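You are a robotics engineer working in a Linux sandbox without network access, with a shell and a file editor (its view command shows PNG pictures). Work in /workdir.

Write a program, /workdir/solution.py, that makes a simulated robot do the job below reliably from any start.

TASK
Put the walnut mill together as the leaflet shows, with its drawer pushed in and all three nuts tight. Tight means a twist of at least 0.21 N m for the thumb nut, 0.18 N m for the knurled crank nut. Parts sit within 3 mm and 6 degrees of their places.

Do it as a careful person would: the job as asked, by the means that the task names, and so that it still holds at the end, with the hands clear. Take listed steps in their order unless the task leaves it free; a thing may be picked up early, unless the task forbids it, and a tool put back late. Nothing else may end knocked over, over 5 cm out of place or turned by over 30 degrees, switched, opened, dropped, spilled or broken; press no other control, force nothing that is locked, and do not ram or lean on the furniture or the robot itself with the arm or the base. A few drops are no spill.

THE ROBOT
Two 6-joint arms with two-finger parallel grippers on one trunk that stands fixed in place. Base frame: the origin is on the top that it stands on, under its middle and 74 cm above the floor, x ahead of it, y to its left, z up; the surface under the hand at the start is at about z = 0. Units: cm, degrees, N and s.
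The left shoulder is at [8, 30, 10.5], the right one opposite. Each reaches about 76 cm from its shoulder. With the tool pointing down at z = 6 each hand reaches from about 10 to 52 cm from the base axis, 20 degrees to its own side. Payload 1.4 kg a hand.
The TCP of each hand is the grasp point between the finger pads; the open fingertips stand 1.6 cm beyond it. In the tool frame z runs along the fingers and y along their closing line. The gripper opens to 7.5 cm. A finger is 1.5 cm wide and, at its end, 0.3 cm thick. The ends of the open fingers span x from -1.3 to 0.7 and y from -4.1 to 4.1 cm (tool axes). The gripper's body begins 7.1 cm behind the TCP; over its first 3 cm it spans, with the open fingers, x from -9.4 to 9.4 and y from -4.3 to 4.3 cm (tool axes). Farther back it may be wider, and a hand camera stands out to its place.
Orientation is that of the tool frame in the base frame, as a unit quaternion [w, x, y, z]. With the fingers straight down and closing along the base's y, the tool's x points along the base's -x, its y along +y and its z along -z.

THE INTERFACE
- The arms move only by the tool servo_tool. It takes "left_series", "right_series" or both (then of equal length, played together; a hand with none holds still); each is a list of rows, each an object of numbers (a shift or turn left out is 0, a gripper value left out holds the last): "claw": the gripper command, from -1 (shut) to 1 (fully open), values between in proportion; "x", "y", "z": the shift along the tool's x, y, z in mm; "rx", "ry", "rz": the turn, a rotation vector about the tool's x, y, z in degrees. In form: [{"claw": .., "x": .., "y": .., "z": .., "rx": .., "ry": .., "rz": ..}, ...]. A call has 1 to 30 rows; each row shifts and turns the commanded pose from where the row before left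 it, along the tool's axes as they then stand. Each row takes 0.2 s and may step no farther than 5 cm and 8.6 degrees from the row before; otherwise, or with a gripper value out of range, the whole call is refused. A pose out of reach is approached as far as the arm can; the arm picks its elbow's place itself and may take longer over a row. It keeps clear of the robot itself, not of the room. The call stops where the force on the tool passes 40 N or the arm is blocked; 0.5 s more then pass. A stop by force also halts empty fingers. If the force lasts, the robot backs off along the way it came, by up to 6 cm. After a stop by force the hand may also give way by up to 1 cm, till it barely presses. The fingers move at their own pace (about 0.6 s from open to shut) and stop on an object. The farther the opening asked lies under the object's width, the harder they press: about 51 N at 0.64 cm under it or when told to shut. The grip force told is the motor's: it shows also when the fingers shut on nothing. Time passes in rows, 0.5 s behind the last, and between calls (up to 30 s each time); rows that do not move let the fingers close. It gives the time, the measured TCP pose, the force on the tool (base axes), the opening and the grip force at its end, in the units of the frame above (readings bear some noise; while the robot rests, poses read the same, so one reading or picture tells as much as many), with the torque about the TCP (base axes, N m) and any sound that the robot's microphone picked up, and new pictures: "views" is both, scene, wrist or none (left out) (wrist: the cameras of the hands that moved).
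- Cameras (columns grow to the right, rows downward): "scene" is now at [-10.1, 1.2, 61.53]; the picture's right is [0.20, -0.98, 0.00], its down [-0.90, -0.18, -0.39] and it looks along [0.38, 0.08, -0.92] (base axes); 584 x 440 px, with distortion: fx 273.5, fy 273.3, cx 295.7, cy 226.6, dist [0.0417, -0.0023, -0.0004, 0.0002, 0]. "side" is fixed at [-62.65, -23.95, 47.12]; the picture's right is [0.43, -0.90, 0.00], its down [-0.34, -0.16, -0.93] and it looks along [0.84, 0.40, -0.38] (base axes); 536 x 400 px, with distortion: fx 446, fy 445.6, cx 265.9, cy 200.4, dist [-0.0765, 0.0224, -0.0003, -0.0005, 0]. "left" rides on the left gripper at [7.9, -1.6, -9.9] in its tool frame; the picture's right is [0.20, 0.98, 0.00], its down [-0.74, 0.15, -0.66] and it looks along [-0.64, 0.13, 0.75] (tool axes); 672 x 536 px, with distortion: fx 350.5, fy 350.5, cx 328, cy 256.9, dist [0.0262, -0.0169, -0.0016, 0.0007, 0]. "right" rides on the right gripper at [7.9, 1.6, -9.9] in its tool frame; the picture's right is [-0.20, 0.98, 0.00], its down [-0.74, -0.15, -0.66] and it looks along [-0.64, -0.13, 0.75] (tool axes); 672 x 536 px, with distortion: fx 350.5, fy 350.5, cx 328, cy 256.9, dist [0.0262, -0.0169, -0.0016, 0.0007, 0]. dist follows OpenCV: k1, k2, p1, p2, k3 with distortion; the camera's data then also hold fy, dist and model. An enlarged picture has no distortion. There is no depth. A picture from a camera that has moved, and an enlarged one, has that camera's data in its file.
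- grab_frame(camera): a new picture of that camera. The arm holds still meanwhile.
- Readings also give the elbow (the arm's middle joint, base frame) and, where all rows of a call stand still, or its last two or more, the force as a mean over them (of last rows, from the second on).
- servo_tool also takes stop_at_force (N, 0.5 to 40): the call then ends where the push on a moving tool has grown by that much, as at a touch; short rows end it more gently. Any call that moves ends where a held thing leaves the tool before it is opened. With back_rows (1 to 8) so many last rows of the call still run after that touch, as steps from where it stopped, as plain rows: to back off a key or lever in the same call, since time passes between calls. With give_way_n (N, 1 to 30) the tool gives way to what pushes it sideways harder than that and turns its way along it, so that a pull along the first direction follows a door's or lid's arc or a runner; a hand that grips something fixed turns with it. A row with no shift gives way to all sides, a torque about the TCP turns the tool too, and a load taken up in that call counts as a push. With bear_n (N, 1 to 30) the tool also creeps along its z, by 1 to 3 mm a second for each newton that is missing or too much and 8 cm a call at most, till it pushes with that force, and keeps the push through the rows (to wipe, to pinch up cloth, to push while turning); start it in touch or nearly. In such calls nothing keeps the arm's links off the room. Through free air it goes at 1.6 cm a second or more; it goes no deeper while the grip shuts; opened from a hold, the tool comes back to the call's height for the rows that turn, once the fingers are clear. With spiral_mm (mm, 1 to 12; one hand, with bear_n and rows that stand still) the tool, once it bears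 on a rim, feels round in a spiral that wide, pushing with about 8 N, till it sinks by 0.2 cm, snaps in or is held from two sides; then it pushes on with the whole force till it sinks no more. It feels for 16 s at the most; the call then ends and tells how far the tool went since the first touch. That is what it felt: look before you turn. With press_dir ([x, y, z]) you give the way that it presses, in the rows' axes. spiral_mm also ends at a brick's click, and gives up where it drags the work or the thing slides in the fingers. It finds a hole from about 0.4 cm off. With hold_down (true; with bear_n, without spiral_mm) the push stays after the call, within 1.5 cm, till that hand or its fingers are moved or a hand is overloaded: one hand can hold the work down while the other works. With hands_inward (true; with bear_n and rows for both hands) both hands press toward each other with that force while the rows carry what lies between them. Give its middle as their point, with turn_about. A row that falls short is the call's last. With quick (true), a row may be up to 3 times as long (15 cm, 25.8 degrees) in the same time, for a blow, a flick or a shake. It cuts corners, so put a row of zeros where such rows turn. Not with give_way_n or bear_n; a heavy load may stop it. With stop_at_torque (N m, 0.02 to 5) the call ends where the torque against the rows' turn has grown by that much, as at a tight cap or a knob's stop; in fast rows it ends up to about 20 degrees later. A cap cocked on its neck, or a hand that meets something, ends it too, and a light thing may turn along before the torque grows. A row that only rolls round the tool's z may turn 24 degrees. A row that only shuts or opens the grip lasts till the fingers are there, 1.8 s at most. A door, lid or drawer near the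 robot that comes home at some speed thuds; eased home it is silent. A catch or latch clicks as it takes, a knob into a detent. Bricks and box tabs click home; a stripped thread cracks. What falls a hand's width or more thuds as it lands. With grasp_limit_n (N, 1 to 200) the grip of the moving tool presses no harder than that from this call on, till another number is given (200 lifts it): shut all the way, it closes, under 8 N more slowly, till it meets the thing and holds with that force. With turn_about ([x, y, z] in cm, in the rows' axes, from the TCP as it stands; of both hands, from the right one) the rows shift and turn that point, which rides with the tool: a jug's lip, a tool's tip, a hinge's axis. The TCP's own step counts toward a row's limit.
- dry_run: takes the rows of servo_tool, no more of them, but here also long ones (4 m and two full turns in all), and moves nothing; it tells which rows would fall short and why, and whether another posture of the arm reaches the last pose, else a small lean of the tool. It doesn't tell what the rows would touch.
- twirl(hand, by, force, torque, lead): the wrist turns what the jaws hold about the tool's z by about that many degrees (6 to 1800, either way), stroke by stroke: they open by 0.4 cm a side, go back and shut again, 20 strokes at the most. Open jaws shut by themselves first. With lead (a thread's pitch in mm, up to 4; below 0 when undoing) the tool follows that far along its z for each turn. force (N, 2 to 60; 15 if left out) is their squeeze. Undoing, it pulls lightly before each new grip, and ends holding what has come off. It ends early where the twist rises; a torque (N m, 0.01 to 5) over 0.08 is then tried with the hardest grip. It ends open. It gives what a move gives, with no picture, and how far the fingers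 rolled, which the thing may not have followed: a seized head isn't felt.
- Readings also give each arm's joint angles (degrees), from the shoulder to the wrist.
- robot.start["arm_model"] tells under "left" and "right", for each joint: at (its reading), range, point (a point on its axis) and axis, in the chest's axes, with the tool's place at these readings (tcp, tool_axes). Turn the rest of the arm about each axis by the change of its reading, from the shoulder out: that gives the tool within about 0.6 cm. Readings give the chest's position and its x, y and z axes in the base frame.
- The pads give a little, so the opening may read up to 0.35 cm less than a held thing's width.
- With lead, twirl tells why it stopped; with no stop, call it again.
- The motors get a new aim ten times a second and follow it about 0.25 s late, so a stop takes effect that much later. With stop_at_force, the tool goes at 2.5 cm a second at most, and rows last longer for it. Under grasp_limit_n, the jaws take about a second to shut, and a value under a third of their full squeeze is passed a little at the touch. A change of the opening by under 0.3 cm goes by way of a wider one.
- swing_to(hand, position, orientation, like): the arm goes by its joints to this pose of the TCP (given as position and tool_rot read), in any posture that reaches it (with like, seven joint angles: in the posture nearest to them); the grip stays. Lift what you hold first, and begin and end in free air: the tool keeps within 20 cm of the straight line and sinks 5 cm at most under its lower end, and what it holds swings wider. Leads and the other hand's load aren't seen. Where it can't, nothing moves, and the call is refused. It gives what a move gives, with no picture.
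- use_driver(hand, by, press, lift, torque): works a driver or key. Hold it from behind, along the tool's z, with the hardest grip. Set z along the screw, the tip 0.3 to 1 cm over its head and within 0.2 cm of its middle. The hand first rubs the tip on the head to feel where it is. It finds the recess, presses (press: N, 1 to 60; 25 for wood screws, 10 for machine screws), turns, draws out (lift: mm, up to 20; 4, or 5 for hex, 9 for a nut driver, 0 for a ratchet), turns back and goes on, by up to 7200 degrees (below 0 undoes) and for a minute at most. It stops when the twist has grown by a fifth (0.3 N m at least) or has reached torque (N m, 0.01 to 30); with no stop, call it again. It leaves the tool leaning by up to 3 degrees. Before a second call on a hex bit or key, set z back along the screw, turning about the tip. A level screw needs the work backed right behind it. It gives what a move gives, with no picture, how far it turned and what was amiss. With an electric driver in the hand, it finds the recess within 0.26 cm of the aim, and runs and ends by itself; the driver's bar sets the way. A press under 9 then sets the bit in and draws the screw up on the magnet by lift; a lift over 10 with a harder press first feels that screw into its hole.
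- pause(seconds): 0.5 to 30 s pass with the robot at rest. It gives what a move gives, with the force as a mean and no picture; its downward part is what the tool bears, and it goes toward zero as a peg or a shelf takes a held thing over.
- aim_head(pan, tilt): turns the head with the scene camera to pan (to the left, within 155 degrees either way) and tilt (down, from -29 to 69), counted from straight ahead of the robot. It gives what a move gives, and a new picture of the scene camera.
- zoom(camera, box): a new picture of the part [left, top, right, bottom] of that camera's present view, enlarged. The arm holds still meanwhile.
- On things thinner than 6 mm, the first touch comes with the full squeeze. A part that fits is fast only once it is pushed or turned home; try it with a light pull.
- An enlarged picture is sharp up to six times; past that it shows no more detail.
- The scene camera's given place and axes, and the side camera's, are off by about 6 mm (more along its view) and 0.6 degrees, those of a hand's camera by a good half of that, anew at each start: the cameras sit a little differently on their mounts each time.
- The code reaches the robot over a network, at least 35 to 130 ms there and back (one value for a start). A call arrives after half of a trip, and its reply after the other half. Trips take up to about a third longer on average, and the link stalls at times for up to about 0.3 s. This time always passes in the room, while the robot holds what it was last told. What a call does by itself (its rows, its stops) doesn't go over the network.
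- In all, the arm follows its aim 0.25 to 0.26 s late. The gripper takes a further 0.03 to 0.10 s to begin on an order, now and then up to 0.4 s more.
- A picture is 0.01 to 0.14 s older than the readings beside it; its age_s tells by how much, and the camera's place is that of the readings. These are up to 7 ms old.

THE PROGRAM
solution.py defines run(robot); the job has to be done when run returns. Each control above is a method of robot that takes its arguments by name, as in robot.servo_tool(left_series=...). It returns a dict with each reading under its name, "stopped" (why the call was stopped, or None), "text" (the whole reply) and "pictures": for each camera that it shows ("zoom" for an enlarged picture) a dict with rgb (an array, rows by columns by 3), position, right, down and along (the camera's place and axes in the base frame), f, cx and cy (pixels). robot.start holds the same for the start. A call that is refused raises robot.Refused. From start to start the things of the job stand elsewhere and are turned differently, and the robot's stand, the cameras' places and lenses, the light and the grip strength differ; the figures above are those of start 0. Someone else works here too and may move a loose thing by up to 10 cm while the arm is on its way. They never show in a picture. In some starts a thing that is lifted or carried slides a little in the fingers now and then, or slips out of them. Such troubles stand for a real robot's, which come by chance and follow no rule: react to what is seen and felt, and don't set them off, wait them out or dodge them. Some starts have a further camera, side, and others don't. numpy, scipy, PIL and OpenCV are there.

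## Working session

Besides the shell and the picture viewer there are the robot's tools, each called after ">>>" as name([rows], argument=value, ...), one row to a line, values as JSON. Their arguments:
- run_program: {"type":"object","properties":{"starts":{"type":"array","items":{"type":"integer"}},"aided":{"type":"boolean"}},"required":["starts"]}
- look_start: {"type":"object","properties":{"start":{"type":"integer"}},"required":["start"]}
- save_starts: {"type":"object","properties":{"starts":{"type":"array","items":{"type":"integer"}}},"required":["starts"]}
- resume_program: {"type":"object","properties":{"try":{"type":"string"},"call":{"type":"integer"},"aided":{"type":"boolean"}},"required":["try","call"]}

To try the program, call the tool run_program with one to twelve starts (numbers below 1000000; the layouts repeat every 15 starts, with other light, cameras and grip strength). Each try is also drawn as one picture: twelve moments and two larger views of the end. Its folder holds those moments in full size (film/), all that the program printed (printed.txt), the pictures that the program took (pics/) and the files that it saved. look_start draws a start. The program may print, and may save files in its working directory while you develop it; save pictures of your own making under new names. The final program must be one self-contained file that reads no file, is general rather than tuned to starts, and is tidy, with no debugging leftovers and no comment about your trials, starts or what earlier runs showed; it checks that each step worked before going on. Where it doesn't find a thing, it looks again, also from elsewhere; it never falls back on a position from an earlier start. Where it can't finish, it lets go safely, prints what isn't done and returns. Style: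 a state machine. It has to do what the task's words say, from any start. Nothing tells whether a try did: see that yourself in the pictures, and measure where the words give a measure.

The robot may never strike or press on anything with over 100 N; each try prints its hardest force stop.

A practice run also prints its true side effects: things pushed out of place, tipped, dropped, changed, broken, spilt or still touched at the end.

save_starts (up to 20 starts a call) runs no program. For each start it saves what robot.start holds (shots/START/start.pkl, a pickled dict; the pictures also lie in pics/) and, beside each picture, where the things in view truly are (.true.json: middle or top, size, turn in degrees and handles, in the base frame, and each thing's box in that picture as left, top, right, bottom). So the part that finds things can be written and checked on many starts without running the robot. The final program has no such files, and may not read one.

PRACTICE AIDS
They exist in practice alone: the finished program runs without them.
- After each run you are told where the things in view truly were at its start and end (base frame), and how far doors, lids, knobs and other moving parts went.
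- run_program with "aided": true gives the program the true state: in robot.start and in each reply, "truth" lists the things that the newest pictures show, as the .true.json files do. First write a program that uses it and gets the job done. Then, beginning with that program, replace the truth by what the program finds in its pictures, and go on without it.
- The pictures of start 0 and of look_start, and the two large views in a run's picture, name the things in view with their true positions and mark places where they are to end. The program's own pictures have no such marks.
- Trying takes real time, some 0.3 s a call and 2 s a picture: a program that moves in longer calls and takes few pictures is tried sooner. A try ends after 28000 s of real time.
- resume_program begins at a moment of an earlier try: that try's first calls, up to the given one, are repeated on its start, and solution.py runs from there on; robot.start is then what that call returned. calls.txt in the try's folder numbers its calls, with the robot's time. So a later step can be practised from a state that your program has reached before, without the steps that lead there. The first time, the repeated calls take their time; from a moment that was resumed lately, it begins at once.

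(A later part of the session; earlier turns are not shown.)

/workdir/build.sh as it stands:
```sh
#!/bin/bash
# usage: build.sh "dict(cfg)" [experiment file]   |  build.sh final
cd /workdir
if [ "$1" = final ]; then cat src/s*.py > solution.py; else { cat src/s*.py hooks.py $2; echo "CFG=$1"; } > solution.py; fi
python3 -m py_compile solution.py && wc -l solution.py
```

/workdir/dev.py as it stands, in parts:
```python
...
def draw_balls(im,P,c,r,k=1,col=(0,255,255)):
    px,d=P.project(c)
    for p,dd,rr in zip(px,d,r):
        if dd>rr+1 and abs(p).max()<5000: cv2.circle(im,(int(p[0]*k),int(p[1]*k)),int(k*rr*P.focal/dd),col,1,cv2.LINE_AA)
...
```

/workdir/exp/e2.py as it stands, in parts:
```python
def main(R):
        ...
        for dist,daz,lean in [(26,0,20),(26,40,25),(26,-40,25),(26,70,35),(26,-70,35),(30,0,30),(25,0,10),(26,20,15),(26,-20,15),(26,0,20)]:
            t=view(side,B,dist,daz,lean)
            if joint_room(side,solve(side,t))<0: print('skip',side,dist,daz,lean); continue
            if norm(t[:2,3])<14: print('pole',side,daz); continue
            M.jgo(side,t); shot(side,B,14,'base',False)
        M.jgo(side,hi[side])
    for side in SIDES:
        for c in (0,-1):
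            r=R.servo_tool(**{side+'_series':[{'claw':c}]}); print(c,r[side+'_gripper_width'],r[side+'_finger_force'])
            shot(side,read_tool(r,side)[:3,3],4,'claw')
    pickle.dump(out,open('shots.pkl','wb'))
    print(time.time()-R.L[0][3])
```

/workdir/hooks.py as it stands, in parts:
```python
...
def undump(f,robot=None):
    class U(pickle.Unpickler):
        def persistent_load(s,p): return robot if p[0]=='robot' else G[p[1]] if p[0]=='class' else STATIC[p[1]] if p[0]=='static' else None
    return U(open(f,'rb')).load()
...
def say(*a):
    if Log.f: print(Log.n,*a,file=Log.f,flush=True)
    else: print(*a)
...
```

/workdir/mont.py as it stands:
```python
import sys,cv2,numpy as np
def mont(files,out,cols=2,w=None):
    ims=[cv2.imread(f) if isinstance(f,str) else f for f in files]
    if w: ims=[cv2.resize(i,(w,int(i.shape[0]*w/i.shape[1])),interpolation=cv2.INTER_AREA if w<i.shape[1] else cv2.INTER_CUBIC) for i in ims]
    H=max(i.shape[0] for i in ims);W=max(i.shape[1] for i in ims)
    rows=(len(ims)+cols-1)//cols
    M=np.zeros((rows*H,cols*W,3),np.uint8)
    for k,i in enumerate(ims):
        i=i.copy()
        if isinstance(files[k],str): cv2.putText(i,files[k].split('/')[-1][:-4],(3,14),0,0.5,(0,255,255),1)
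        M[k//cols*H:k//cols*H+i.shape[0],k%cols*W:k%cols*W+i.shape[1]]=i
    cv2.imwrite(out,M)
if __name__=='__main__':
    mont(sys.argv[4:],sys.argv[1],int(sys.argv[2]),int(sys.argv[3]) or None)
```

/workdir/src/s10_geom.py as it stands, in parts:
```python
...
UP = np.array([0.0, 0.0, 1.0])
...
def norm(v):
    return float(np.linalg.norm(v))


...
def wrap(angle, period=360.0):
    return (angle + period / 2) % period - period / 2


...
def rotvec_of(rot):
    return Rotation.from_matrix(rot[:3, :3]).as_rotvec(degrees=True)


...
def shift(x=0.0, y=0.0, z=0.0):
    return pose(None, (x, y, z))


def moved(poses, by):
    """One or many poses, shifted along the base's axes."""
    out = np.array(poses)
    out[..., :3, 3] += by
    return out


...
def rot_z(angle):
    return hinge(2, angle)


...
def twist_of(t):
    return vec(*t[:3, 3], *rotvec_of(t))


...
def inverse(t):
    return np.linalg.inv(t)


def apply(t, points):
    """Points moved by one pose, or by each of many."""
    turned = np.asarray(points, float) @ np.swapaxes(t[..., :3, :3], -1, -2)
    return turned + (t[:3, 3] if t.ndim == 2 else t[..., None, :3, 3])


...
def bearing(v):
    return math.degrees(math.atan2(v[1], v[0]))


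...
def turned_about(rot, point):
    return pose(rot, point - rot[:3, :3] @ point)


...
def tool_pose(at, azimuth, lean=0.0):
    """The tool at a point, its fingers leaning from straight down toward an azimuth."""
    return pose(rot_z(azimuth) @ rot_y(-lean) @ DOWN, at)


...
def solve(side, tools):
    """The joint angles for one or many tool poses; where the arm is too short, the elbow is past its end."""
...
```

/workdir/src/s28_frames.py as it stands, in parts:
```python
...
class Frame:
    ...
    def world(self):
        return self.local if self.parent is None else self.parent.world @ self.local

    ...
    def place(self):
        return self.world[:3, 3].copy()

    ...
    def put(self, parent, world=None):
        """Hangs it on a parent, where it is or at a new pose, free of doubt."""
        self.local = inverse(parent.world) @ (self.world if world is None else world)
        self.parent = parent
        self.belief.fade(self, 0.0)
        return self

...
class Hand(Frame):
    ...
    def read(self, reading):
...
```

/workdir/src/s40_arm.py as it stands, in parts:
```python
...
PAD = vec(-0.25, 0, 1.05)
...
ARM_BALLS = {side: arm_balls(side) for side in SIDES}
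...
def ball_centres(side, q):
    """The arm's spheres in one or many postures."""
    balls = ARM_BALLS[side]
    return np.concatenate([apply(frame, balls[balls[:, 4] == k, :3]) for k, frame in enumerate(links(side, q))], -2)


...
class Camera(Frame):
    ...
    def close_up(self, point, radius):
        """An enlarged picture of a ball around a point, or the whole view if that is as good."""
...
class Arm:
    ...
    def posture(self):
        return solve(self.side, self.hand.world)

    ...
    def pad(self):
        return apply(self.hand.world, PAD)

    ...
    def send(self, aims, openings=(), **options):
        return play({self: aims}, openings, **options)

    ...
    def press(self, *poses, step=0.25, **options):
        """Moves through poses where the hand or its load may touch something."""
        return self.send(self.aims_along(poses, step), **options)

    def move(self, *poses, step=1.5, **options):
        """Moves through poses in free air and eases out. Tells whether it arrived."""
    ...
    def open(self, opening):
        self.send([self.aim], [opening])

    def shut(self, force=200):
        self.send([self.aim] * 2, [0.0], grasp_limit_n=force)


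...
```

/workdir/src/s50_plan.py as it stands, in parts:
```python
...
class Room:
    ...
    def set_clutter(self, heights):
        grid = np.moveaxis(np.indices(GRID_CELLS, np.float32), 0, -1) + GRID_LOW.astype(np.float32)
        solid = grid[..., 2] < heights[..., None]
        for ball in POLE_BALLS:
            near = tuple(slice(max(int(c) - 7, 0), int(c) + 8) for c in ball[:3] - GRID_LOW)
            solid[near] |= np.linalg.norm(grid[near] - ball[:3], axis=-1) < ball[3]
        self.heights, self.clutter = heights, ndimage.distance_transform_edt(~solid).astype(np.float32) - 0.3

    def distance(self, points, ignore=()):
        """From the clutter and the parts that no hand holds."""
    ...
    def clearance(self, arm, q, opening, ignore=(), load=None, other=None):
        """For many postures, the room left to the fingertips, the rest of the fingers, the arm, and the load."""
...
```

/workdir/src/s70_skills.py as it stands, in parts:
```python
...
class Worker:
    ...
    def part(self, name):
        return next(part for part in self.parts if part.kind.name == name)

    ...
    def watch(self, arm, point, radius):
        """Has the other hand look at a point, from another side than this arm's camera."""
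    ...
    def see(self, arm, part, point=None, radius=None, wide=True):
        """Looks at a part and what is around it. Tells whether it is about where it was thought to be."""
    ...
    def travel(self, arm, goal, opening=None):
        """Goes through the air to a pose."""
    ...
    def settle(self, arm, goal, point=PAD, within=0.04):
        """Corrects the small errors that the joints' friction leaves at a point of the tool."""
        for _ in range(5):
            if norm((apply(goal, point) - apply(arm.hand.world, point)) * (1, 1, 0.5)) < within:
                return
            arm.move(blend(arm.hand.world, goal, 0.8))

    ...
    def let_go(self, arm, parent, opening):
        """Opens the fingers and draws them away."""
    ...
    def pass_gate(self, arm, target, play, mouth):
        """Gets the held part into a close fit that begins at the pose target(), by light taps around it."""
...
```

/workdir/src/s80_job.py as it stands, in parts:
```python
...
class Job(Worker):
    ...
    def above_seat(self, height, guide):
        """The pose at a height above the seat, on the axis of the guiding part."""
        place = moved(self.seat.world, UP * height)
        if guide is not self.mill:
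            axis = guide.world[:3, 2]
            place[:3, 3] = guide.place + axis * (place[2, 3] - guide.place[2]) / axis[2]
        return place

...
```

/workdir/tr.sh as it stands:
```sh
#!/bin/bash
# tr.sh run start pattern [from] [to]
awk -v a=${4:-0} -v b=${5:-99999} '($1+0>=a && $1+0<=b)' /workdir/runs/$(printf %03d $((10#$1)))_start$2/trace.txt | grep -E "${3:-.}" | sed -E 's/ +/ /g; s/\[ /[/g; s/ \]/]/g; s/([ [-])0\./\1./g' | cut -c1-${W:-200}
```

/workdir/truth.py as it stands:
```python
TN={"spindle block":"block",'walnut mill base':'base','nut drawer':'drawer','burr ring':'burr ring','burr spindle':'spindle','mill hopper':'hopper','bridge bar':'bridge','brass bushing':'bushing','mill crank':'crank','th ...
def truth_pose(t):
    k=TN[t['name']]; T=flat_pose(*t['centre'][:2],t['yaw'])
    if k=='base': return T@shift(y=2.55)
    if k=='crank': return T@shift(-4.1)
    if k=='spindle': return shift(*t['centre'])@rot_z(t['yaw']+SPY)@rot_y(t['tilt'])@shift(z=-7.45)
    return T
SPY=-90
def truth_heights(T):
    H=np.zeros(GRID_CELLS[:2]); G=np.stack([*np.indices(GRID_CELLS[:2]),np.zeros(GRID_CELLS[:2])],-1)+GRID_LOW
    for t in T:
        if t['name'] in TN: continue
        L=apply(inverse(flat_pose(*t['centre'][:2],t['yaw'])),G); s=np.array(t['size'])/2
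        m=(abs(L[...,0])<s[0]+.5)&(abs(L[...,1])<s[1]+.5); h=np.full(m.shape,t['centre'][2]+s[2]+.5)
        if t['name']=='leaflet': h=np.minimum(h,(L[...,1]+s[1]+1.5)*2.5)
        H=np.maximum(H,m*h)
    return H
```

View /tmp/m.jpg

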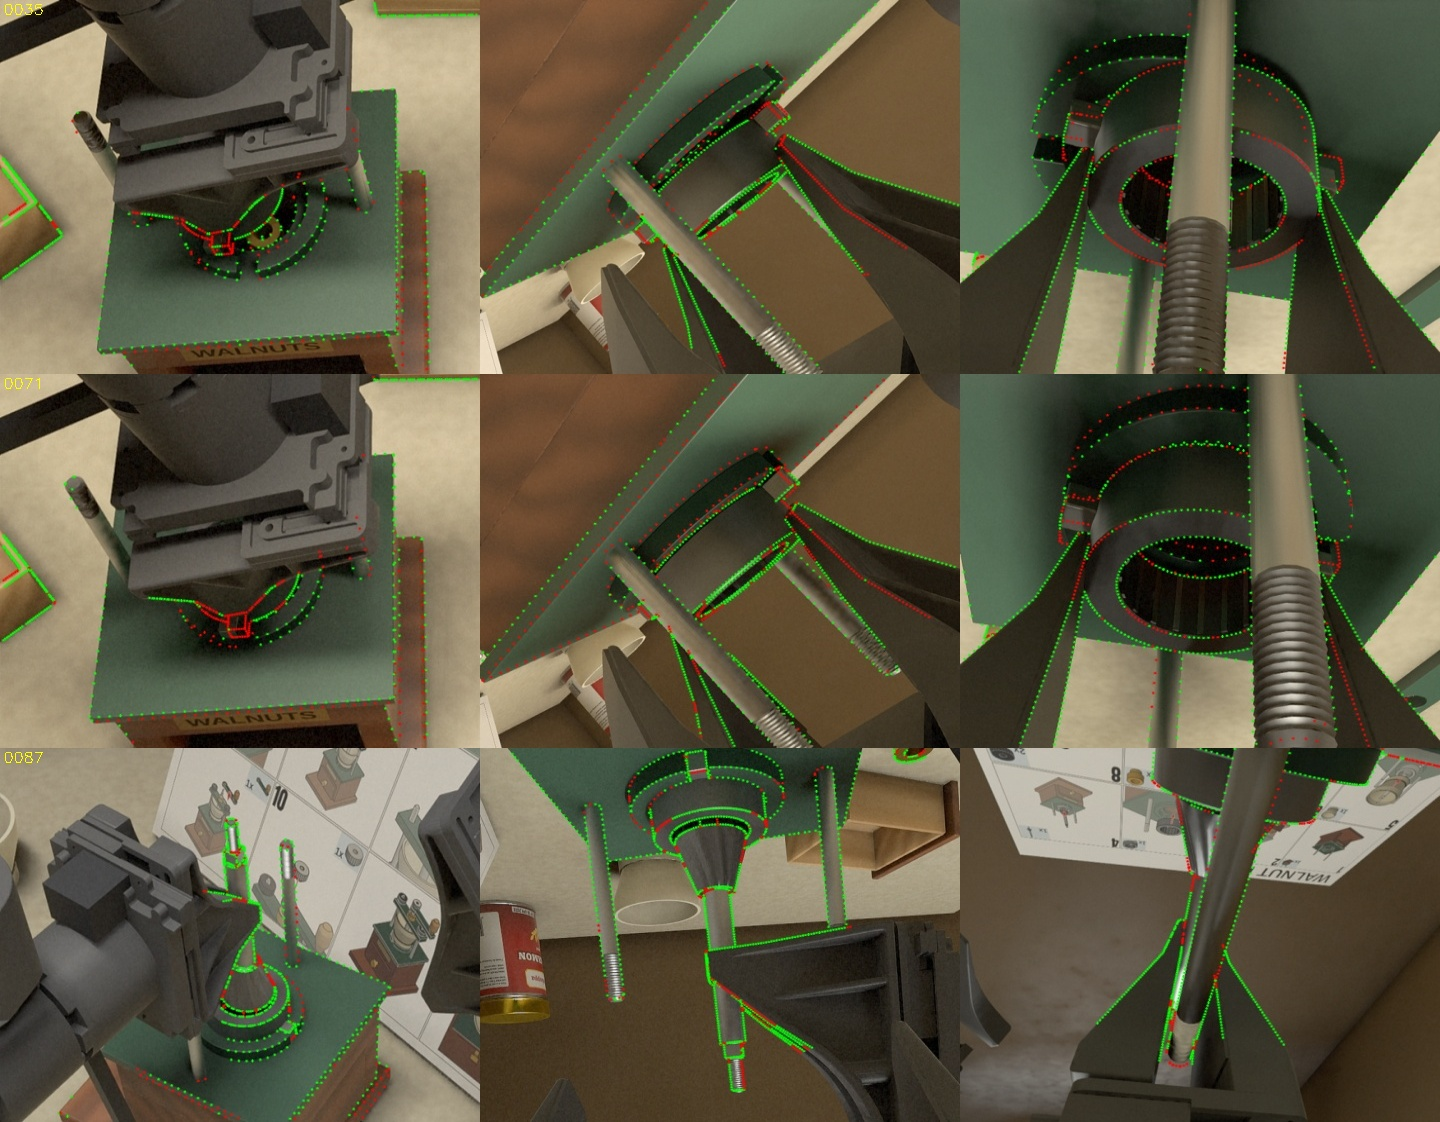

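```bash
cd /workdir && python3 - <<'E'
exec(open('/workdir/dev.py').read())
s,pics,needed,a,k=undump('runs/014_start7/look/0087.pkl'); s.room.set_clutter(s.room.heights)
arm=s.arms['left']; print('cam in mill',apply(inverse(s.mill.world),arm.camera.place), 'cam local',arm.camera.local[:3,3])
c=ball_centres('left',arm.posture); r=ARM_BALLS['left'][:,3]
print((s.room.distance(c)-r).round(1))
print(s.room.clearance(arm,arm.posture[None],1.2))
car=s.carry
for h in (0,2,3.25,6.5): print(h,s.room.clearance(arm,solve('left',moved(car.goal@car.grip,UP*h))[None],1.2))
print('grip now',twist_of(inverse(car.grip)@inverse(car.part.local)))
im=(255*(pics[0].rgb[:,:,::-1]/255)**.6).astype(np.uint8); im=cv2.resize(im,None,fx=1.5,fy=1.5); draw_balls(im,pics[0],c[-5:],r[-5:],1.5)
f=sorted(glob.glob('runs/014_start7/film/*'))
print(f)
mont([im]+[cv2.resize((255*(cv2.imread(x)/255)**.6).astype(np.uint8),None,fx=1.4,fy=1.4) for x in f[-1:]],'/tmp/m.jpg',2)
E
python3 mont.py /tmp/m2.jpg 1 0 runs/014_start8/look/0017.jpg runs/014_start8/look/0027.jpg
```

```text
cam in mill [10.95  0.35  9.93] cam local [ 7.9  -1.24 -9.96]
[20.1 19.9 20.2 22.6 23.9 25.3 26.  26.5 26.  26.7 26.2 25.4 26.8 26.4 26.  25.7 23.  26.  27.4 28.9  7.2 27.4  5.7  4.1  2.7  7.7  6.7  6.5  7.2  8.6  5.6  4.5  4.3  5.   6.4  3.6  2.4  2.2  2.9
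  4.3  3.2  1.9  1.6  2.4  3.9  4.3  4.2  4.2  4.   2.3]
[[ 4.03 -0.37  1.12  9.  ]]
0 [[2.72 0.06 1.24 9.  ]]
2 [[3.9  0.06 1.24 9.  ]]
3.25 [[3.9  0.06 1.25 9.  ]]
6.5 [[4.96 1.95 2.74 9.  ]]
grip now [-0.02  0.09  0.21  5.37  0.6  -0.02]
['runs/014_start7/film/00_0s.png', 'runs/014_start7/film/01_14s.png', 'runs/014_start7/film/02_38s.png', 'runs/014_start7/film/03_48s.png', 'runs/014_start7/film/04_68s.png', 'runs/014_start7/film/05_91s.png', 'runs/014_start7/film/06_108s.png', 'runs/014_start7/film/07_128s.png', 'runs/014_start7/film/08_150s.png', 'runs/014_start7/film/09_169s.png', 'runs/014_start7/film/10_199s.png', 'runs/014_start7/film/11_228s.png']
```

View /tmp/m.jpg

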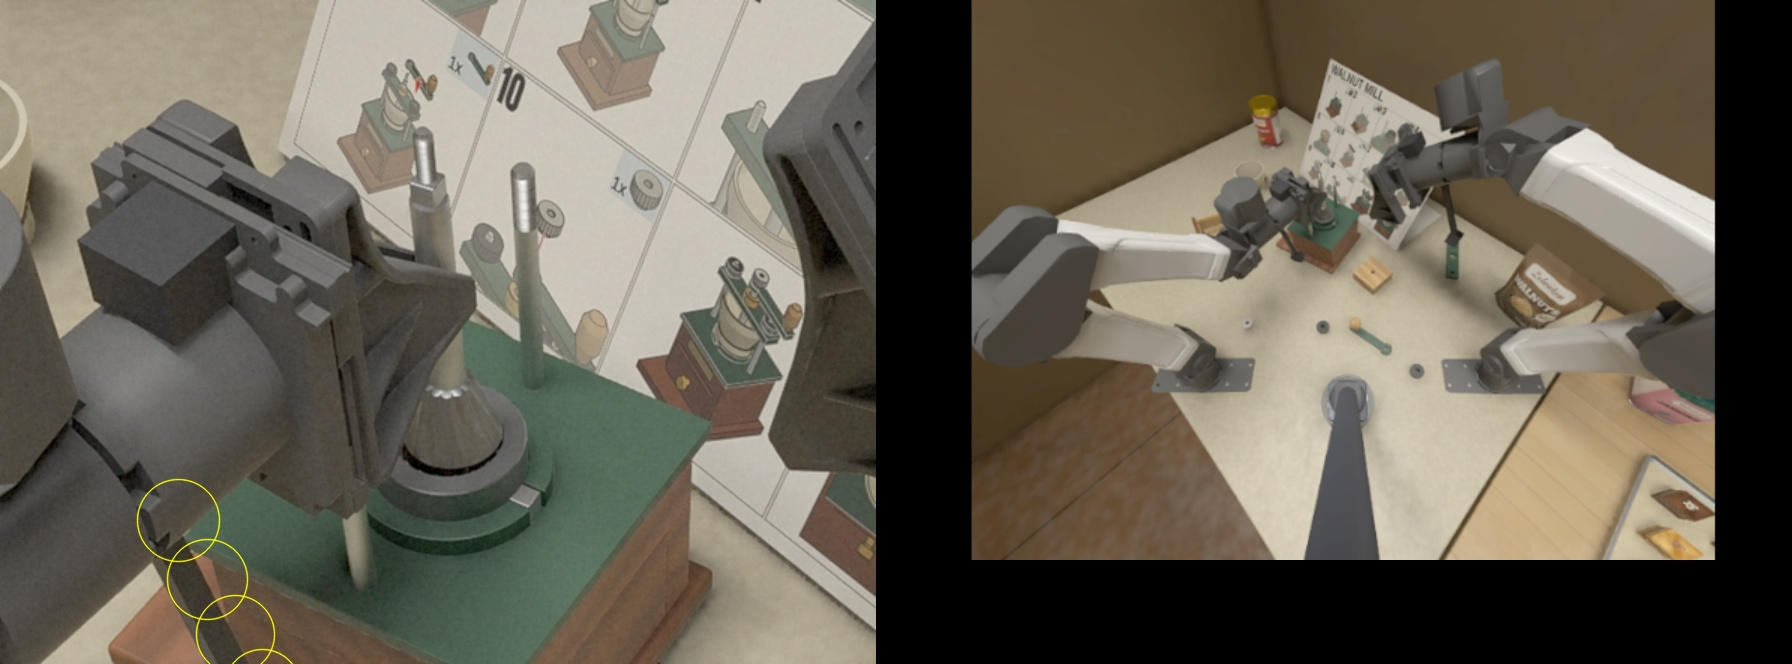

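View /tmp/m2.jpg

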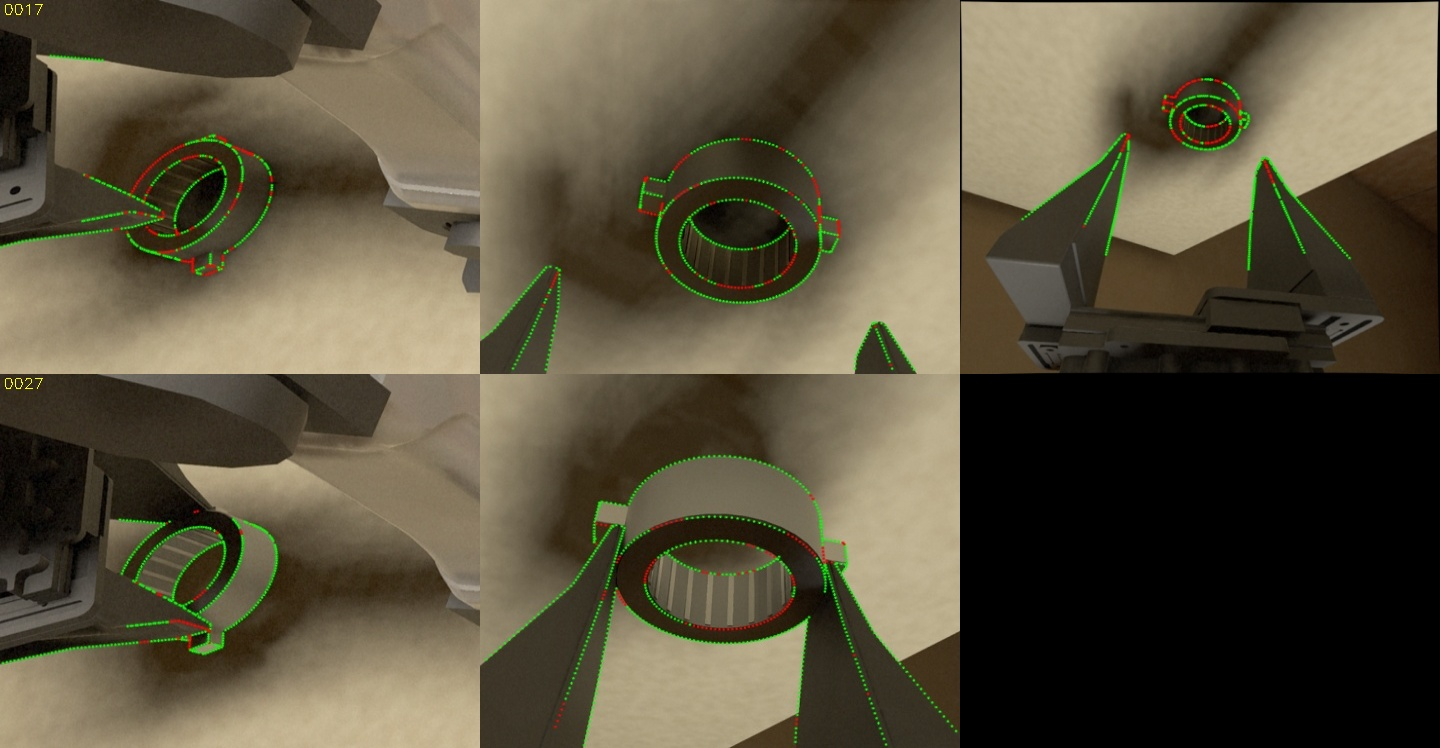

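```bash
cd /workdir && cat > exp/x2.py <<'E'
def experiment(s,R):
    arm,part,step=s.carry.arm,s.carry.part,s.step
    def tr(tag=''):
        s.watcher.camera.close_up(part.middle,3); t=min([t for t in R.truth if 'nut' in t['name'] and 'drawer' not in t['name']],key=lambda t:norm(t['centre']-part.middle))
        say('TRUE',tag,{k:v for k,v in t.items() if k not in('name','size','box')},'T',arm.reply[arm.side+'_torque'])
    def swing(angle,sink=0,step=8,**o):
        n=math.ceil(abs(angle)/step); st=arm.hand.world; c=s.seat.place
        st=moved(st,(c-arm.pad)*(1,1,0)+off)
        arm.press(*[moved(turned_about(rot_z(angle*k/n),c)@st,-UP*sink) for k in range(1,n+1)],step=4,**o)
    s.seat.local=s.seat.local@rot_z(50)
    s.travel(arm,moved(s.seat.world,UP*step.hover)@inverse(part.local))
    s.watch(arm,part.middle-UP*step.hover/2,step.mouth)
    at=lambda h:moved(s.seat.world,UP*h)@inverse(part.local)
    for h in (2.7,2.2): arm.move(at(h)); s.see(arm,part,radius=3)
    for k in range(3):
        s.settle(arm,at(2.1),part.local[:3,3],.05); arm.press(at(1.2),step=.15); tr()
        if part.place[2]<18.6: break
    arm.press(at(.5),step=.15); tr(); s.see(arm,part,radius=3)
    off=(arm.pad-part.middle)*(1,1,0)
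    for k in range(4): swing(-25,.6); tr('turn')
    off*=0
    for n in range(5):
        z=arm.pad[2]; arm.press(arm.hand.world); arm.open(4.6); arm.held=None; part.put(s.mill); tr('open')
        swing(100,arm.pad[2]-z); arm.aim=arm.hand.reading; arm.shut(); tr('shut')
        swing(-100,.4,stop_at_torque=.3); tr('turn')
E
./build.sh "dict(truth=1,resume='/workdir/runs/014_start3/ck/0298_insert.pkl')" exp/x2.py; tail -2 runs/014_start3/calls.txt
```

```text
1832 solution.py
297 329.7 s zoom
298 329.8 s zoom
```

>>> resume_program(try="014_start3", call=298, aided=true)

```text
start 3: the program ran to its end; ended at 412 s after 70 calls; force stops 0; side effects: mill nut is still touched; picture: runs/015_start3/film.png
truly, at the start (base frame, cm): walnut mill base middle [34.8, 4.0, 9.4], turned 128.0 degrees; nut drawer middle [52.6, 46.2, 2.3], turned -70.0 degrees; burr ring middle [44.8, 30.8, 1.0], turned 67.0 degrees; burr spindle middle [22.1, 20.7, 1.2], turned 120.0 degrees; mill hopper middle [66.4, 17.9, 2.7], turned -32.0 degrees; bridge bar middle [12.7, -13.4, 0.5], turned -14.0 degrees; brass bushing middle [65.0, 40.0, 1.1], turned 149.0 degrees; mill crank middle [-6.1, -9.6, 2.2], turned -27.0 degrees; thumb nut middle [28.9, -25.7, 0.7], turned -150.0 degrees; thumb nut middle [13.9, 9.9, 0.7], turned 34.0 degrees; knurled crank nut middle [44.4, 17.9, 0.7], turned -1.0 degrees; spindle block middle [26.5, -9.5, 1.5], turned -135.0 degrees; bag of walnuts middle [17.0, -42.4, 9.5], turned -147.0 degrees; leaflet middle [53.8, -10.3, 13.3], turned -131.0 degrees; cinnamon tin middle [82.7, 23.3, 6.4], turned -124.0 degrees
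truly, at the end (base frame, cm): walnut mill base middle [34.8, 4.0, 9.4], turned 128.0 degrees; nut drawer middle [52.6, 46.2, 2.3], turned -70.0 degrees; burr ring middle [32.9, 2.4, 10.8], turned -52.0 degrees; burr spindle middle [32.8, 2.4, 14.1], turned 95.0 degrees; mill hopper middle [32.9, 2.4, 13.3], turned 0.0 degrees; bridge bar middle [32.9, 2.4, 16.5], turned -52.0 degrees; brass bushing middle [32.9, 2.4, 17.2], turned 80.0 degrees; mill crank middle [-6.1, -9.6, 2.2], turned -27.0 degrees; thumb nut middle [28.9, -25.7, 0.7], turned -150.0 degrees; thumb nut middle [29.5, 6.6, 18.2], turned -174.0 degrees; knurled crank nut middle [44.4, 17.9, 0.7], turned -1.0 degrees; spindle block middle [26.5, -9.5, 1.5], turned -135.0 degrees; leaflet middle [53.8, -10.3, 13.3], turned -131.0 degrees; bag of walnuts middle [17.0, -42.4, 9.5], turned -147.0 degrees
```

```bash
cd /workdir; ./tr.sh 15 3 'TRUE|press|shut|LOOK|!!' | sed "s/'//g"
```

```text
301 LOOK True base=0.57 .6 dhand [. -.09 -.02] dlocal [-. . . . . -.06] true-est [.05 .02 -.03] tilt 0/0.0
306 LOOK True thumb n=0.75 base=0.72 .7/0.6/0.7/0.8 dhand [.02 -.04 .02] dlocal [-.08 .1 .04 .31 .34 .02] true-est [.07 -.06 -.05] tilt 0/0.4
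311 LOOK True thumb n=0.75 base=0.74 .7/0.7/0.7/0.8 dhand [.01 -.01 -.04] dlocal [-.01 .01 . .01 .02 .] true-est [.05 .01 -.11] tilt 0/0.4
313 press<experiment l 6 pad [29.49 6.66 19.21] lag [.02 .02 .06] w 2.88 F [.7 -2.4 2.1] Tz .03 off [.02 .02 1.27] rot [.03 .03 -.1]
314 TRUE {centre: [29.5, 6.6, 18.9], yaw: 57.0, tilt: 0, foot_top_z: [18.2, 19.6]} T [.06, .05, .03]
315 press<experiment l 5 pad [29.46 6.63 18.73] lag [-.01 -.01 .3] w 2.88 F [1. -1.3 3.6] Tz .04 off [-.01 -.02 .79] rot [-.38 -.54 -.38]
316 TRUE {centre: [29.5, 6.6, 18.4], yaw: 57.0, tilt: 0, foot_top_z: [17.7, 19.1]} T [.25, .2, .04]
320 LOOK True thumb n=0.78 base=0.73 .9/0.6/0.8/0.8 dhand [.01 -. .04] dlocal [-. .01 . .46 .19 .] true-est [.01 -.03 -.13] tilt 0/0.4
321 press<swing l 4 pad [29.55 6.7 18.72] lag [.09 .04 .57] w 2.88 F [2.7 -2.3 3.6] Tz .09 off [.1 .03 .78] rot [-.7 -1.19 -25.21]
322 TRUE turn {centre: [29.5, 6.6, 18.4], yaw: 32.0, tilt: 0, foot_top_z: [17.7, 19.1]} T [.11, .25, .09]
323 press<swing l 4 pad [29.58 6.64 18.65] lag [.12 -. .55] w 2.88 F [-5.3 3. -3.1] Tz .13 off [.13 -.05 .7] rot [-1.65 -2.17 -50.04]
324 TRUE turn {centre: [29.5, 6.6, 18.4], yaw: 7.0, tilt: 0, foot_top_z: [17.7, 19.1]} T [-.23, -.07, .13]
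325 press<swing l 4 pad [29.56 6.56 18.64] lag [.1 -.08 .63] w 2.88 F [.4 .2 1.5] Tz .15 off [.1 -.18 .7] rot [-3.21 -3.7 -73.83]
326 TRUE turn {centre: [29.5, 6.6, 18.4], yaw: -17.0, tilt: 0, foot_top_z: [17.7, 19.1]} T [-.05, .5, .15]
327 press<swing l 4 pad [29.64 6.52 18.71] lag [.18 -.12 .69] w 2.88 F [3.6 -2.4 6.5] Tz .15 off [.15 -.25 .77] rot [-5. -4.68 -97.68]
328 TRUE turn {centre: [29.5, 6.6, 18.4], yaw: -41.0, tilt: 0, foot_top_z: [17.7, 19.1]} T [.23, .4, .15]
329 press<experiment l 3 pad [29.67 6.54 18.75] lag [.03 .03 .04] w 2.88 F [3.5 -2.7 2.5] Tz .0 off [.18 -.23 .82] rot [-5.29 -4.93 -97.58]
331 TRUE open {centre: [29.5, 6.6, 18.4], yaw: -41.0, tilt: 0, foot_top_z: [17.7, 19.1]} T [-.01, .05, .03]
332 press<swing l 13 pad [29.7 6.71 18.77] lag [.22 .06 .08] w 4.58 F [. -.5 .2] Tz -.05 
333 shut<experiment l 2 pad [29.66 6.63 18.75] lag [-.04 -.08 -.02] w 2.84 F [1.4 .8 .4] Tz -.05 
334 TRUE shut {centre: [29.5, 6.6, 18.4], yaw: -41.0, tilt: 0, foot_top_z: [17.7, 19.1]} T [-.19, .12, -.05]
335 press<swing l 13 pad [29.54 6.27 18.72] lag [.06 -.37 .4] w 2.84 F [-1.1 -.3 .4] Tz .12 
336 TRUE turn {centre: [29.5, 6.6, 18.4], yaw: -140.0, tilt: 0, foot_top_z: [17.7, 19.1]} T [.25, .43, .12]
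337 press<experiment l 3 pad [29.54 6.24 18.74] lag [-. -.03 .02] w 2.82 F [-.5 -1.7 -.1] Tz .09 
339 TRUE open {centre: [29.5, 6.6, 18.4], yaw: -139.0, tilt: 0, foot_top_z: [17.7, 19.1]} T [-.02, .01, -.03]
340 press<swing l 14 pad [29.45 6.72 18.65] lag [-.03 .08 -.06] w 4.62 F [-1.1 3.2 -2.7] Tz -.06 
341 shut<experiment l 2 pad [29.39 6.59 18.68] lag [-.06 -.13 .03] w 2.86 F [-.3 2.1 .1] Tz -.02 
342 TRUE shut {centre: [29.5, 6.6, 18.4], yaw: -139.0, tilt: 0, foot_top_z: [17.7, 19.1]} T [-.13, .02, -.02]
343 press<swing l 13 pad [29.53 6.46 18.67] lag [.05 -.19 .41] w 2.86 F [-.4 -.7 -.1] Tz .05 
344 TRUE turn {centre: [29.5, 6.6, 18.3], yaw: 122.0, tilt: 0, foot_top_z: [17.6, 19.0]} T [-.01, .11, .05]
345 press<experiment l 2 pad [29.53 6.45 18.69] lag [. -.02 .03] w 2.86 F [1.4 1.9 -.2] Tz -.13 
347 TRUE open {centre: [29.5, 6.6, 18.3], yaw: 122.0, tilt: 0, foot_top_z: [17.6, 19.0]} T [-.02, .0, -.04]
348 press<swing l 14 pad [29.41 6.63 18.73] lag [-.07 -.02 .06] w 4.55 F [-.8 3.4 -2.6] Tz -.05 
349 shut<experiment l 2 pad [29.43 6.62 18.77] lag [.01 -.01 .03] w 2.88 F [-.8 2.6 -.3] Tz -.01 
350 TRUE shut {centre: [29.5, 6.6, 18.3], yaw: 122.0, tilt: 0, foot_top_z: [17.6, 19.0]} T [-.26, -.05, -.01]
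351 press<swing l 13 pad [29.61 6.52 18.69] lag [.13 -.12 .34] w 2.88 F [-5.6 1.8 -.1] Tz .16 
352 TRUE turn {centre: [29.5, 6.6, 18.3], yaw: 23.0, tilt: 0, foot_top_z: [17.6, 19.0]} T [-.14, .27, .16]
353 press<experiment l 2 pad [29.57 6.49 18.72] lag [-.04 -.04 .03] w 2.88 F [.9 .4 .6] Tz .02 
355 TRUE open {centre: [29.5, 6.6, 18.3], yaw: 25.0, tilt: 0, foot_top_z: [17.6, 19.0]} T [-.04, .03, -.01]
356 press<swing l 13 pad [29.52 6.59 18.69] lag [.03 -.05 .01] w 4.58 F [-1. 3.3 -2.7] Tz -.02 
357 shut<experiment l 2 pad [29.54 6.65 18.71] lag [.03 .05 .02] w 2.84 F [-1.4 1.5 -.6] Tz -.01 
358 TRUE shut {centre: [29.5, 6.6, 18.3], yaw: 25.0, tilt: 0, foot_top_z: [17.6, 19.0]} T [-.28, .04, -.01]
359 press<swing l 13 pad [29.51 6.37 18.63] lag [.03 -.28 .34] w 2.84 F [2. .6 2.7] Tz .07 
360 TRUE turn {centre: [29.5, 6.6, 18.3], yaw: -75.0, tilt: 0, foot_top_z: [17.6, 19.0]} T [-.07, .47, .07]
361 press<experiment l 2 pad [29.52 6.37 18.65] lag [.01 -. .02] w 2.84 F [2.1 .8 -1.1] Tz -.07 
363 TRUE open {centre: [29.5, 6.6, 18.3], yaw: -75.0, tilt: 0, foot_top_z: [17.6, 19.0]} T [.02, .02, .02]
364 press<swing l 14 pad [29.4 6.66 18.63] lag [-.09 .01 .] w 4.62 F [. 2.6 -2.3] Tz -.04 
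365 shut<experiment l 2 pad [29.44 6.6 18.68] lag [.05 -.05 .05] w 2.86 F [1.4 -1. 1.5] Tz -.07 
366 TRUE shut {centre: [29.5, 6.6, 18.3], yaw: -74.0, tilt: 0, foot_top_z: [17.6, 19.0]} T [-.07, .04, -.07]
367 press<swing l 13 pad [29.59 6.51 18.61] lag [.11 -.14 .35] w 2.86 F [-3.1 .4 .2] Tz .08 
368 TRUE turn {centre: [29.5, 6.6, 18.2], yaw: -174.0, tilt: 0, foot_top_z: [17.5, 18.9]} T [.02, .12, .08]
```

```bash
cd /workdir && cat > exp/x2.py <<'E'
def experiment(s,R):
    arm,part,step=s.carry.arm,s.carry.part,s.step
    def tr(tag=''):
        s.watcher.camera.close_up(part.middle,5); t=min([t for t in R.truth if 'nut' in t['name'] and 'drawer' not in t['name']],key=lambda t:norm(t['centre']-part.middle)); b=[t for t in R.truth if 'base' in t['name']]
        say('TRUE',tag,t['centre'],t['yaw'],'T',arm.reply[arm.side+'_torque'],'rotlag',rotvec_of(arm.hand.reading@inverse(arm.aim)),'lag',arm.lag,'yaw %.1f'%bearing(arm.hand.world[:3,1]),arm.reply[arm.side+'_finger_force'],b[0]['yaw'] if b else '')
        return t
    s.travel(arm,moved(s.seat.world,UP*step.hover)@inverse(part.local))
    s.watch(arm,part.middle-UP*step.hover/2,step.mouth)
    s.pass_gate(arm,lambda:s.above_seat(1.8,s.mill),.08,3)
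    arm.press(s.above_seat(.5,s.mill)@inverse(part.local)); arm.open(4.6); arm.held=None; part.put(s.mill); arm.aim=arm.hand.reading
    c=s.seat.place; az=bearing(arm.hand.world[:3,2]); a0=az+62; a1=az-62; h=.75
    at=lambda a,h:tool_pose(c+UP*(h+1.0),a,32)@shift(*-PAD)
    def arc(a,b,h,step=7.8): return [at(x,h) for x in np.linspace(a,b,1+math.ceil(abs(a-b)/step))[1:]]
    for n in range(22):
        arm.move(*arc(az,a0,h)); arm.shut(15)
        ok=arm.press(*arc(a0,a1,h-.3),step=4,stop_at_torque=.2); t=tr('turn'); az=bearing(arm.hand.world[:3,1])-90; az=a1+wrap(az-a1); h-=(a0-az)/360*.125
        arm.aim=arm.aim if ok else arm.hand.reading; arm.send([arm.hand.reading]); arm.open(4.6)
        if not ok: break
    for force,N in ((15,5),(200,16)):
        arm.move(*arc(az,a0,h),at(a0,h)); arm.shut(force); tr('shut'); az=a0
        for k in range(N):
            az-=3; ok=arm.press(at(az+1.5,h),at(az,h)); tr('step')
            if not ok: break
        arm.send([arm.hand.reading]); tr('relax'); arm.open(4.6); az=a1+wrap(bearing(arm.hand.world[:3,1])-90-a1)
    s.let_go(arm,None,4.6)
E
./build.sh "dict(truth=1,resume='/workdir/runs/014_start3/ck/0298_insert.pkl')" exp/x2.py
```

```text
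1832 solution.py
```

>>> resume_program(try="014_start3", call=298, aided=true)

```text
start 3: the program ran to its end; ended at 620 s after 180 calls; force stops 0; side effects: none; picture: runs/016_start3/film.png
truly, at the start (base frame, cm): walnut mill base middle [34.8, 4.0, 9.4], turned 128.0 degrees; nut drawer middle [52.6, 46.2, 2.3], turned -70.0 degrees; burr ring middle [44.8, 30.8, 1.0], turned 67.0 degrees; burr spindle middle [22.1, 20.7, 1.2], turned 120.0 degrees; mill hopper middle [66.4, 17.9, 2.7], turned -32.0 degrees; bridge bar middle [12.7, -13.4, 0.5], turned -14.0 degrees; brass bushing middle [65.0, 40.0, 1.1], turned 149.0 degrees; mill crank middle [-6.1, -9.6, 2.2], turned -27.0 degrees; thumb nut middle [28.9, -25.7, 0.7], turned -150.0 degrees; thumb nut middle [13.9, 9.9, 0.7], turned 34.0 degrees; knurled crank nut middle [44.4, 17.9, 0.7], turned -1.0 degrees; spindle block middle [26.5, -9.5, 1.5], turned -135.0 degrees; bag of walnuts middle [17.0, -42.4, 9.5], turned -147.0 degrees; leaflet middle [53.8, -10.3, 13.3], turned -131.0 degrees; cinnamon tin middle [82.7, 23.3, 6.4], turned -124.0 degrees
truly, at the end (base frame, cm): walnut mill base middle [34.8, 4.0, 9.4], turned 128.0 degrees; nut drawer middle [52.6, 46.2, 2.3], turned -70.0 degrees; burr ring middle [32.9, 2.4, 10.8], turned -52.0 degrees; burr spindle middle [32.8, 2.5, 14.1], turned 95.0 degrees; mill hopper middle [32.9, 2.4, 13.3], turned -1.0 degrees; bridge bar middle [32.8, 2.5, 16.7], turned -52.0 degrees; brass bushing middle [32.7, 2.5, 17.3], turned 81.0 degrees; mill crank middle [-6.1, -9.6, 2.2], turned -27.0 degrees; thumb nut middle [28.9, -25.7, 0.7], turned -150.0 degrees; thumb nut middle [29.5, 6.6, 17.7], turned -91.0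 degrees; knurled crank nut middle [44.4, 17.9, 0.7], turned -1.0 degrees; spindle block middle [26.5, -9.5, 1.5], turned -135.0 degrees; leaflet middle [53.8, -10.3, 13.3], turned -131.0 degrees; bag of walnuts middle [17.0, -42.4, 9.5], turned -147.0 degrees
```

```bash
cd /workdir; W=260 ./tr.sh 16 3 'TRUE|!!' | sed "s/'//g"
```

```text
318 TRUE turn [29.5, 6.6, 18.4] -116.0 T [.05, -.16, .11] rotlag [-.01 -.25 .4] lag [.11 -.31 -.21] yaw -23.2 14.2 128.0
324 TRUE turn [29.5, 6.6, 18.4] 118.0 T [.07, .0, .07] rotlag [-.44 -.45 .22] lag [.09 -.23 .27] yaw -23.3 14.3 128.0
330 TRUE turn [29.5, 6.6, 18.3] -7.0 T [.08, .04, .07] rotlag [-.95 -.83 .6] lag [.07 -.28 .4] yaw -22.9 14.2 128.0
336 TRUE turn [29.5, 6.6, 18.3] -130.0 T [.04, .06, .15] rotlag [-.44 -.54 .5] lag [.02 -.32 .33] yaw -23.0 14.9 128.0
342 TRUE turn [29.5, 6.6, 18.2] 108.0 T [-.03, -.05, .1] rotlag [.03 -.67 .42] lag [.07 -.26 .17] yaw -23.1 13.2 128.0
348 TRUE turn [29.5, 6.6, 18.2] -16.0 T [-.01, -.01, .08] rotlag [-.98 -.5 .25] lag [.05 -.31 .32] yaw -23.3 12.6 128.0
354 TRUE turn [29.5, 6.6, 18.1] -140.0 T [-.01, -.14, .13] rotlag [.12 -.7 .69] lag [.09 -.23 .22] yaw -22.9 13.3 128.0
360 TRUE turn [29.5, 6.6, 18.1] 96.0 T [.06, .04, .06] rotlag [-.56 -.62 .44] lag [.17 -.17 .29] yaw -23.1 13.2 128.0
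366 TRUE turn [29.5, 6.6, 18.1] -29.0 T [.03, .02, .07] rotlag [-.45 -.85 .32] lag [.16 -.19 .28] yaw -23.2 13.9 128.0
372 TRUE turn [29.5, 6.6, 18.0] -155.0 T [.05, -.1, .08] rotlag [-.81 -.86 -.] lag [.15 -.17 .31] yaw -23.5 13.3 128.0
378 TRUE turn [29.5, 6.6, 18.0] 81.0 T [-.03, .08, .06] rotlag [-.28 -.44 .36] lag [.11 -.2 .26] yaw -23.2 14.2 128.0
384 TRUE turn [29.5, 6.6, 17.9] -42.0 T [.05, -.04, .1] rotlag [-.5 -.58 .32] lag [.13 -.21 .27] yaw -23.2 13.8 128.0
390 TRUE turn [29.5, 6.6, 17.9] -164.0 T [-.03, -.26, .1] rotlag [-.04 -.97 .51] lag [.12 -.23 .31] yaw -23.0 13.4 128.0
396 TRUE turn [29.5, 6.6, 17.8] 73.0 T [-.04, -.14, .05] rotlag [-.44 -.8 .47] lag [.11 -.22 .37] yaw -23.1 14.1 128.0
402 TRUE turn [29.5, 6.6, 17.8] -51.0 T [.08, .06, .15] rotlag [-.73 -.64 .79] lag [.13 -.2 .24] yaw -22.7 13.4 128.0
408 TRUE turn [29.5, 6.6, 17.8] -176.0 T [-.12, .06, .06] rotlag [-1.18 -.59 .35] lag [.02 -.33 .29] yaw -23.2 13.6 128.0
414 TRUE turn [29.5, 6.6, 17.7] 59.0 T [-.04, -.15, .13] rotlag [-.46 -.6 .85] lag [.06 -.28 .32] yaw -22.7 13.5 128.0
419 !! stopped in row 14 (left hand): the torque grew by the amount asked; the commanded pose is now the measured one
420 TRUE turn [29.5, 6.6, 17.7] -41.0 T [.17, .15, -.08] rotlag [-. -. -.] lag [. . .] yaw 3.2 12.5 128.0
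425 TRUE shut [29.5, 6.6, 17.7] -40.0 T [-.07, -.13, -.04] rotlag [.36 -.69 .22] lag [.23 -.01 .02] yaw 100.5 13.9 128.0
427 TRUE step [29.5, 6.6, 17.7] -42.0 T [-.02, .01, .03] rotlag [.06 -.36 .86] lag [.08 .04 .07] yaw 98.3 13.5 128.0
429 TRUE step [29.5, 6.6, 17.7] -44.0 T [.02, -.05, .08] rotlag [.51 -.63 1.] lag [.14 .09 .05] yaw 95.5 13.3 128.0
431 TRUE step [29.5, 6.6, 17.7] -47.0 T [.08, .01, .19] rotlag [.5 -.78 1.01] lag [.07 . .06] yaw 92.5 13.3 128.0
433 TRUE step [29.5, 6.6, 17.7] -50.0 T [.04, -.01, .07] rotlag [.6 -.99 1.06] lag [.15 .07 .04] yaw 89.5 13.2 128.0
435 TRUE step [29.5, 6.6, 17.7] -52.0 T [-.01, -.02, .11] rotlag [.52 -.73 1.3] lag [.17 .07 .03] yaw 86.7 12.6 128.0
437 TRUE relax [29.5, 6.6, 17.7] -52.0 T [-.23, -.06, .02] rotlag [-.1 -.1 .33] lag [-.04 -.03 .] yaw 87.1 13.3 128.0
441 TRUE shut [29.5, 6.6, 17.7] -49.0 T [-.23, -.04, -.07] rotlag [.1 -.13 .51] lag [.02 -.06 .07] yaw 101.0 51.5 128.0
443 TRUE step [29.5, 6.6, 17.7] -51.0 T [.24, .17, .19] rotlag [.14 -.71 1.48] lag [.24 .08 .1] yaw 98.9 50.9 128.0
445 TRUE step [29.5, 6.6, 17.7] -53.0 T [.19, .13, .2] rotlag [.18 -.88 1.74] lag [.22 .08 .08] yaw 96.2 50.8 128.0
447 TRUE step [29.5, 6.6, 17.7] -56.0 T [.17, .09, .24] rotlag [.18 -1.13 2.12] lag [.25 .08 .08] yaw 93.6 51.1 128.0
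449 TRUE step [29.5, 6.6, 17.7] -58.0 T [-.22, -.21, .31] rotlag [.18 -.83 2.49] lag [.2 .01 .06] yaw 90.9 51.5 128.0
451 TRUE step [29.5, 6.6, 17.7] -61.0 T [.13, .07, .3] rotlag [.03 -1.28 2.48] lag [.19 -.02 .08] yaw 87.9 51.3 128.0
453 TRUE step [29.5, 6.6, 17.7] -64.0 T [-.3, -.08, .21] rotlag [.02 -1. 2.86] lag [.22 .01 .06] yaw 85.3 50.7 128.0
455 TRUE step [29.5, 6.6, 17.7] -67.0 T [-.05, -.15, .35] rotlag [-.04 -.87 2.63] lag [.29 .01 .07] yaw 82.1 51.1 128.0
457 TRUE step [29.5, 6.6, 17.7] -70.0 T [-.07, -.02, .32] rotlag [-.02 -.87 2.9] lag [.27 -.04 .06] yaw 79.3 50.5 128.0
459 TRUE step [29.5, 6.6, 17.7] -72.0 T [-.17, .02, .35] rotlag [-.11 -1.01 3.03] lag [.26 -.06 .05] yaw 76.5 51.0 128.0
461 TRUE step [29.5, 6.6, 17.7] -75.0 T [-.32, .08, .3] rotlag [-.14 -.93 3.04] lag [.27 -.06 .05] yaw 73.5 51.4 128.0
463 TRUE step [29.5, 6.6, 17.7] -78.0 T [.18, .05, .35] rotlag [-.26 -.9 2.88] lag [.28 -.07 .06] yaw 70.3 50.6 128.0
465 TRUE step [29.5, 6.6, 17.7] -81.0 T [-.04, -.06, .49] rotlag [-.25 -.86 3.13] lag [.29 -.07 .05] yaw 67.6 51.1 128.0
467 TRUE step [29.5, 6.6, 17.7] -84.0 T [-.07, -.08, .51] rotlag [-.41 -.58 3.28] lag [.29 -.08 .05] yaw 64.7 50.9 128.0
469 TRUE step [29.5, 6.6, 17.7] -87.0 T [.07, -.1, .38] rotlag [-.55 -.79 3.36] lag [.27 -.1 .04] yaw 61.8 50.7 128.0
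471 TRUE step [29.5, 6.6, 17.7] -89.0 T [.02, -.1, .57] rotlag [-.44 -.49 3.44] lag [.28 -.11 .04] yaw 58.9 51.1 128.0
473 TRUE step [29.5, 6.6, 17.7] -92.0 T [-.03, .01, .64] rotlag [-.52 -.48 3.86] lag [.27 -.1 .03] yaw 56.3 51.0 128.0
475 TRUE relax [29.5, 6.6, 17.7] -91.0 T [.21, -.11, -.03] rotlag [-.05 .05 .59] lag [.03 -. -.01] yaw 56.9 50.9 128.0
```

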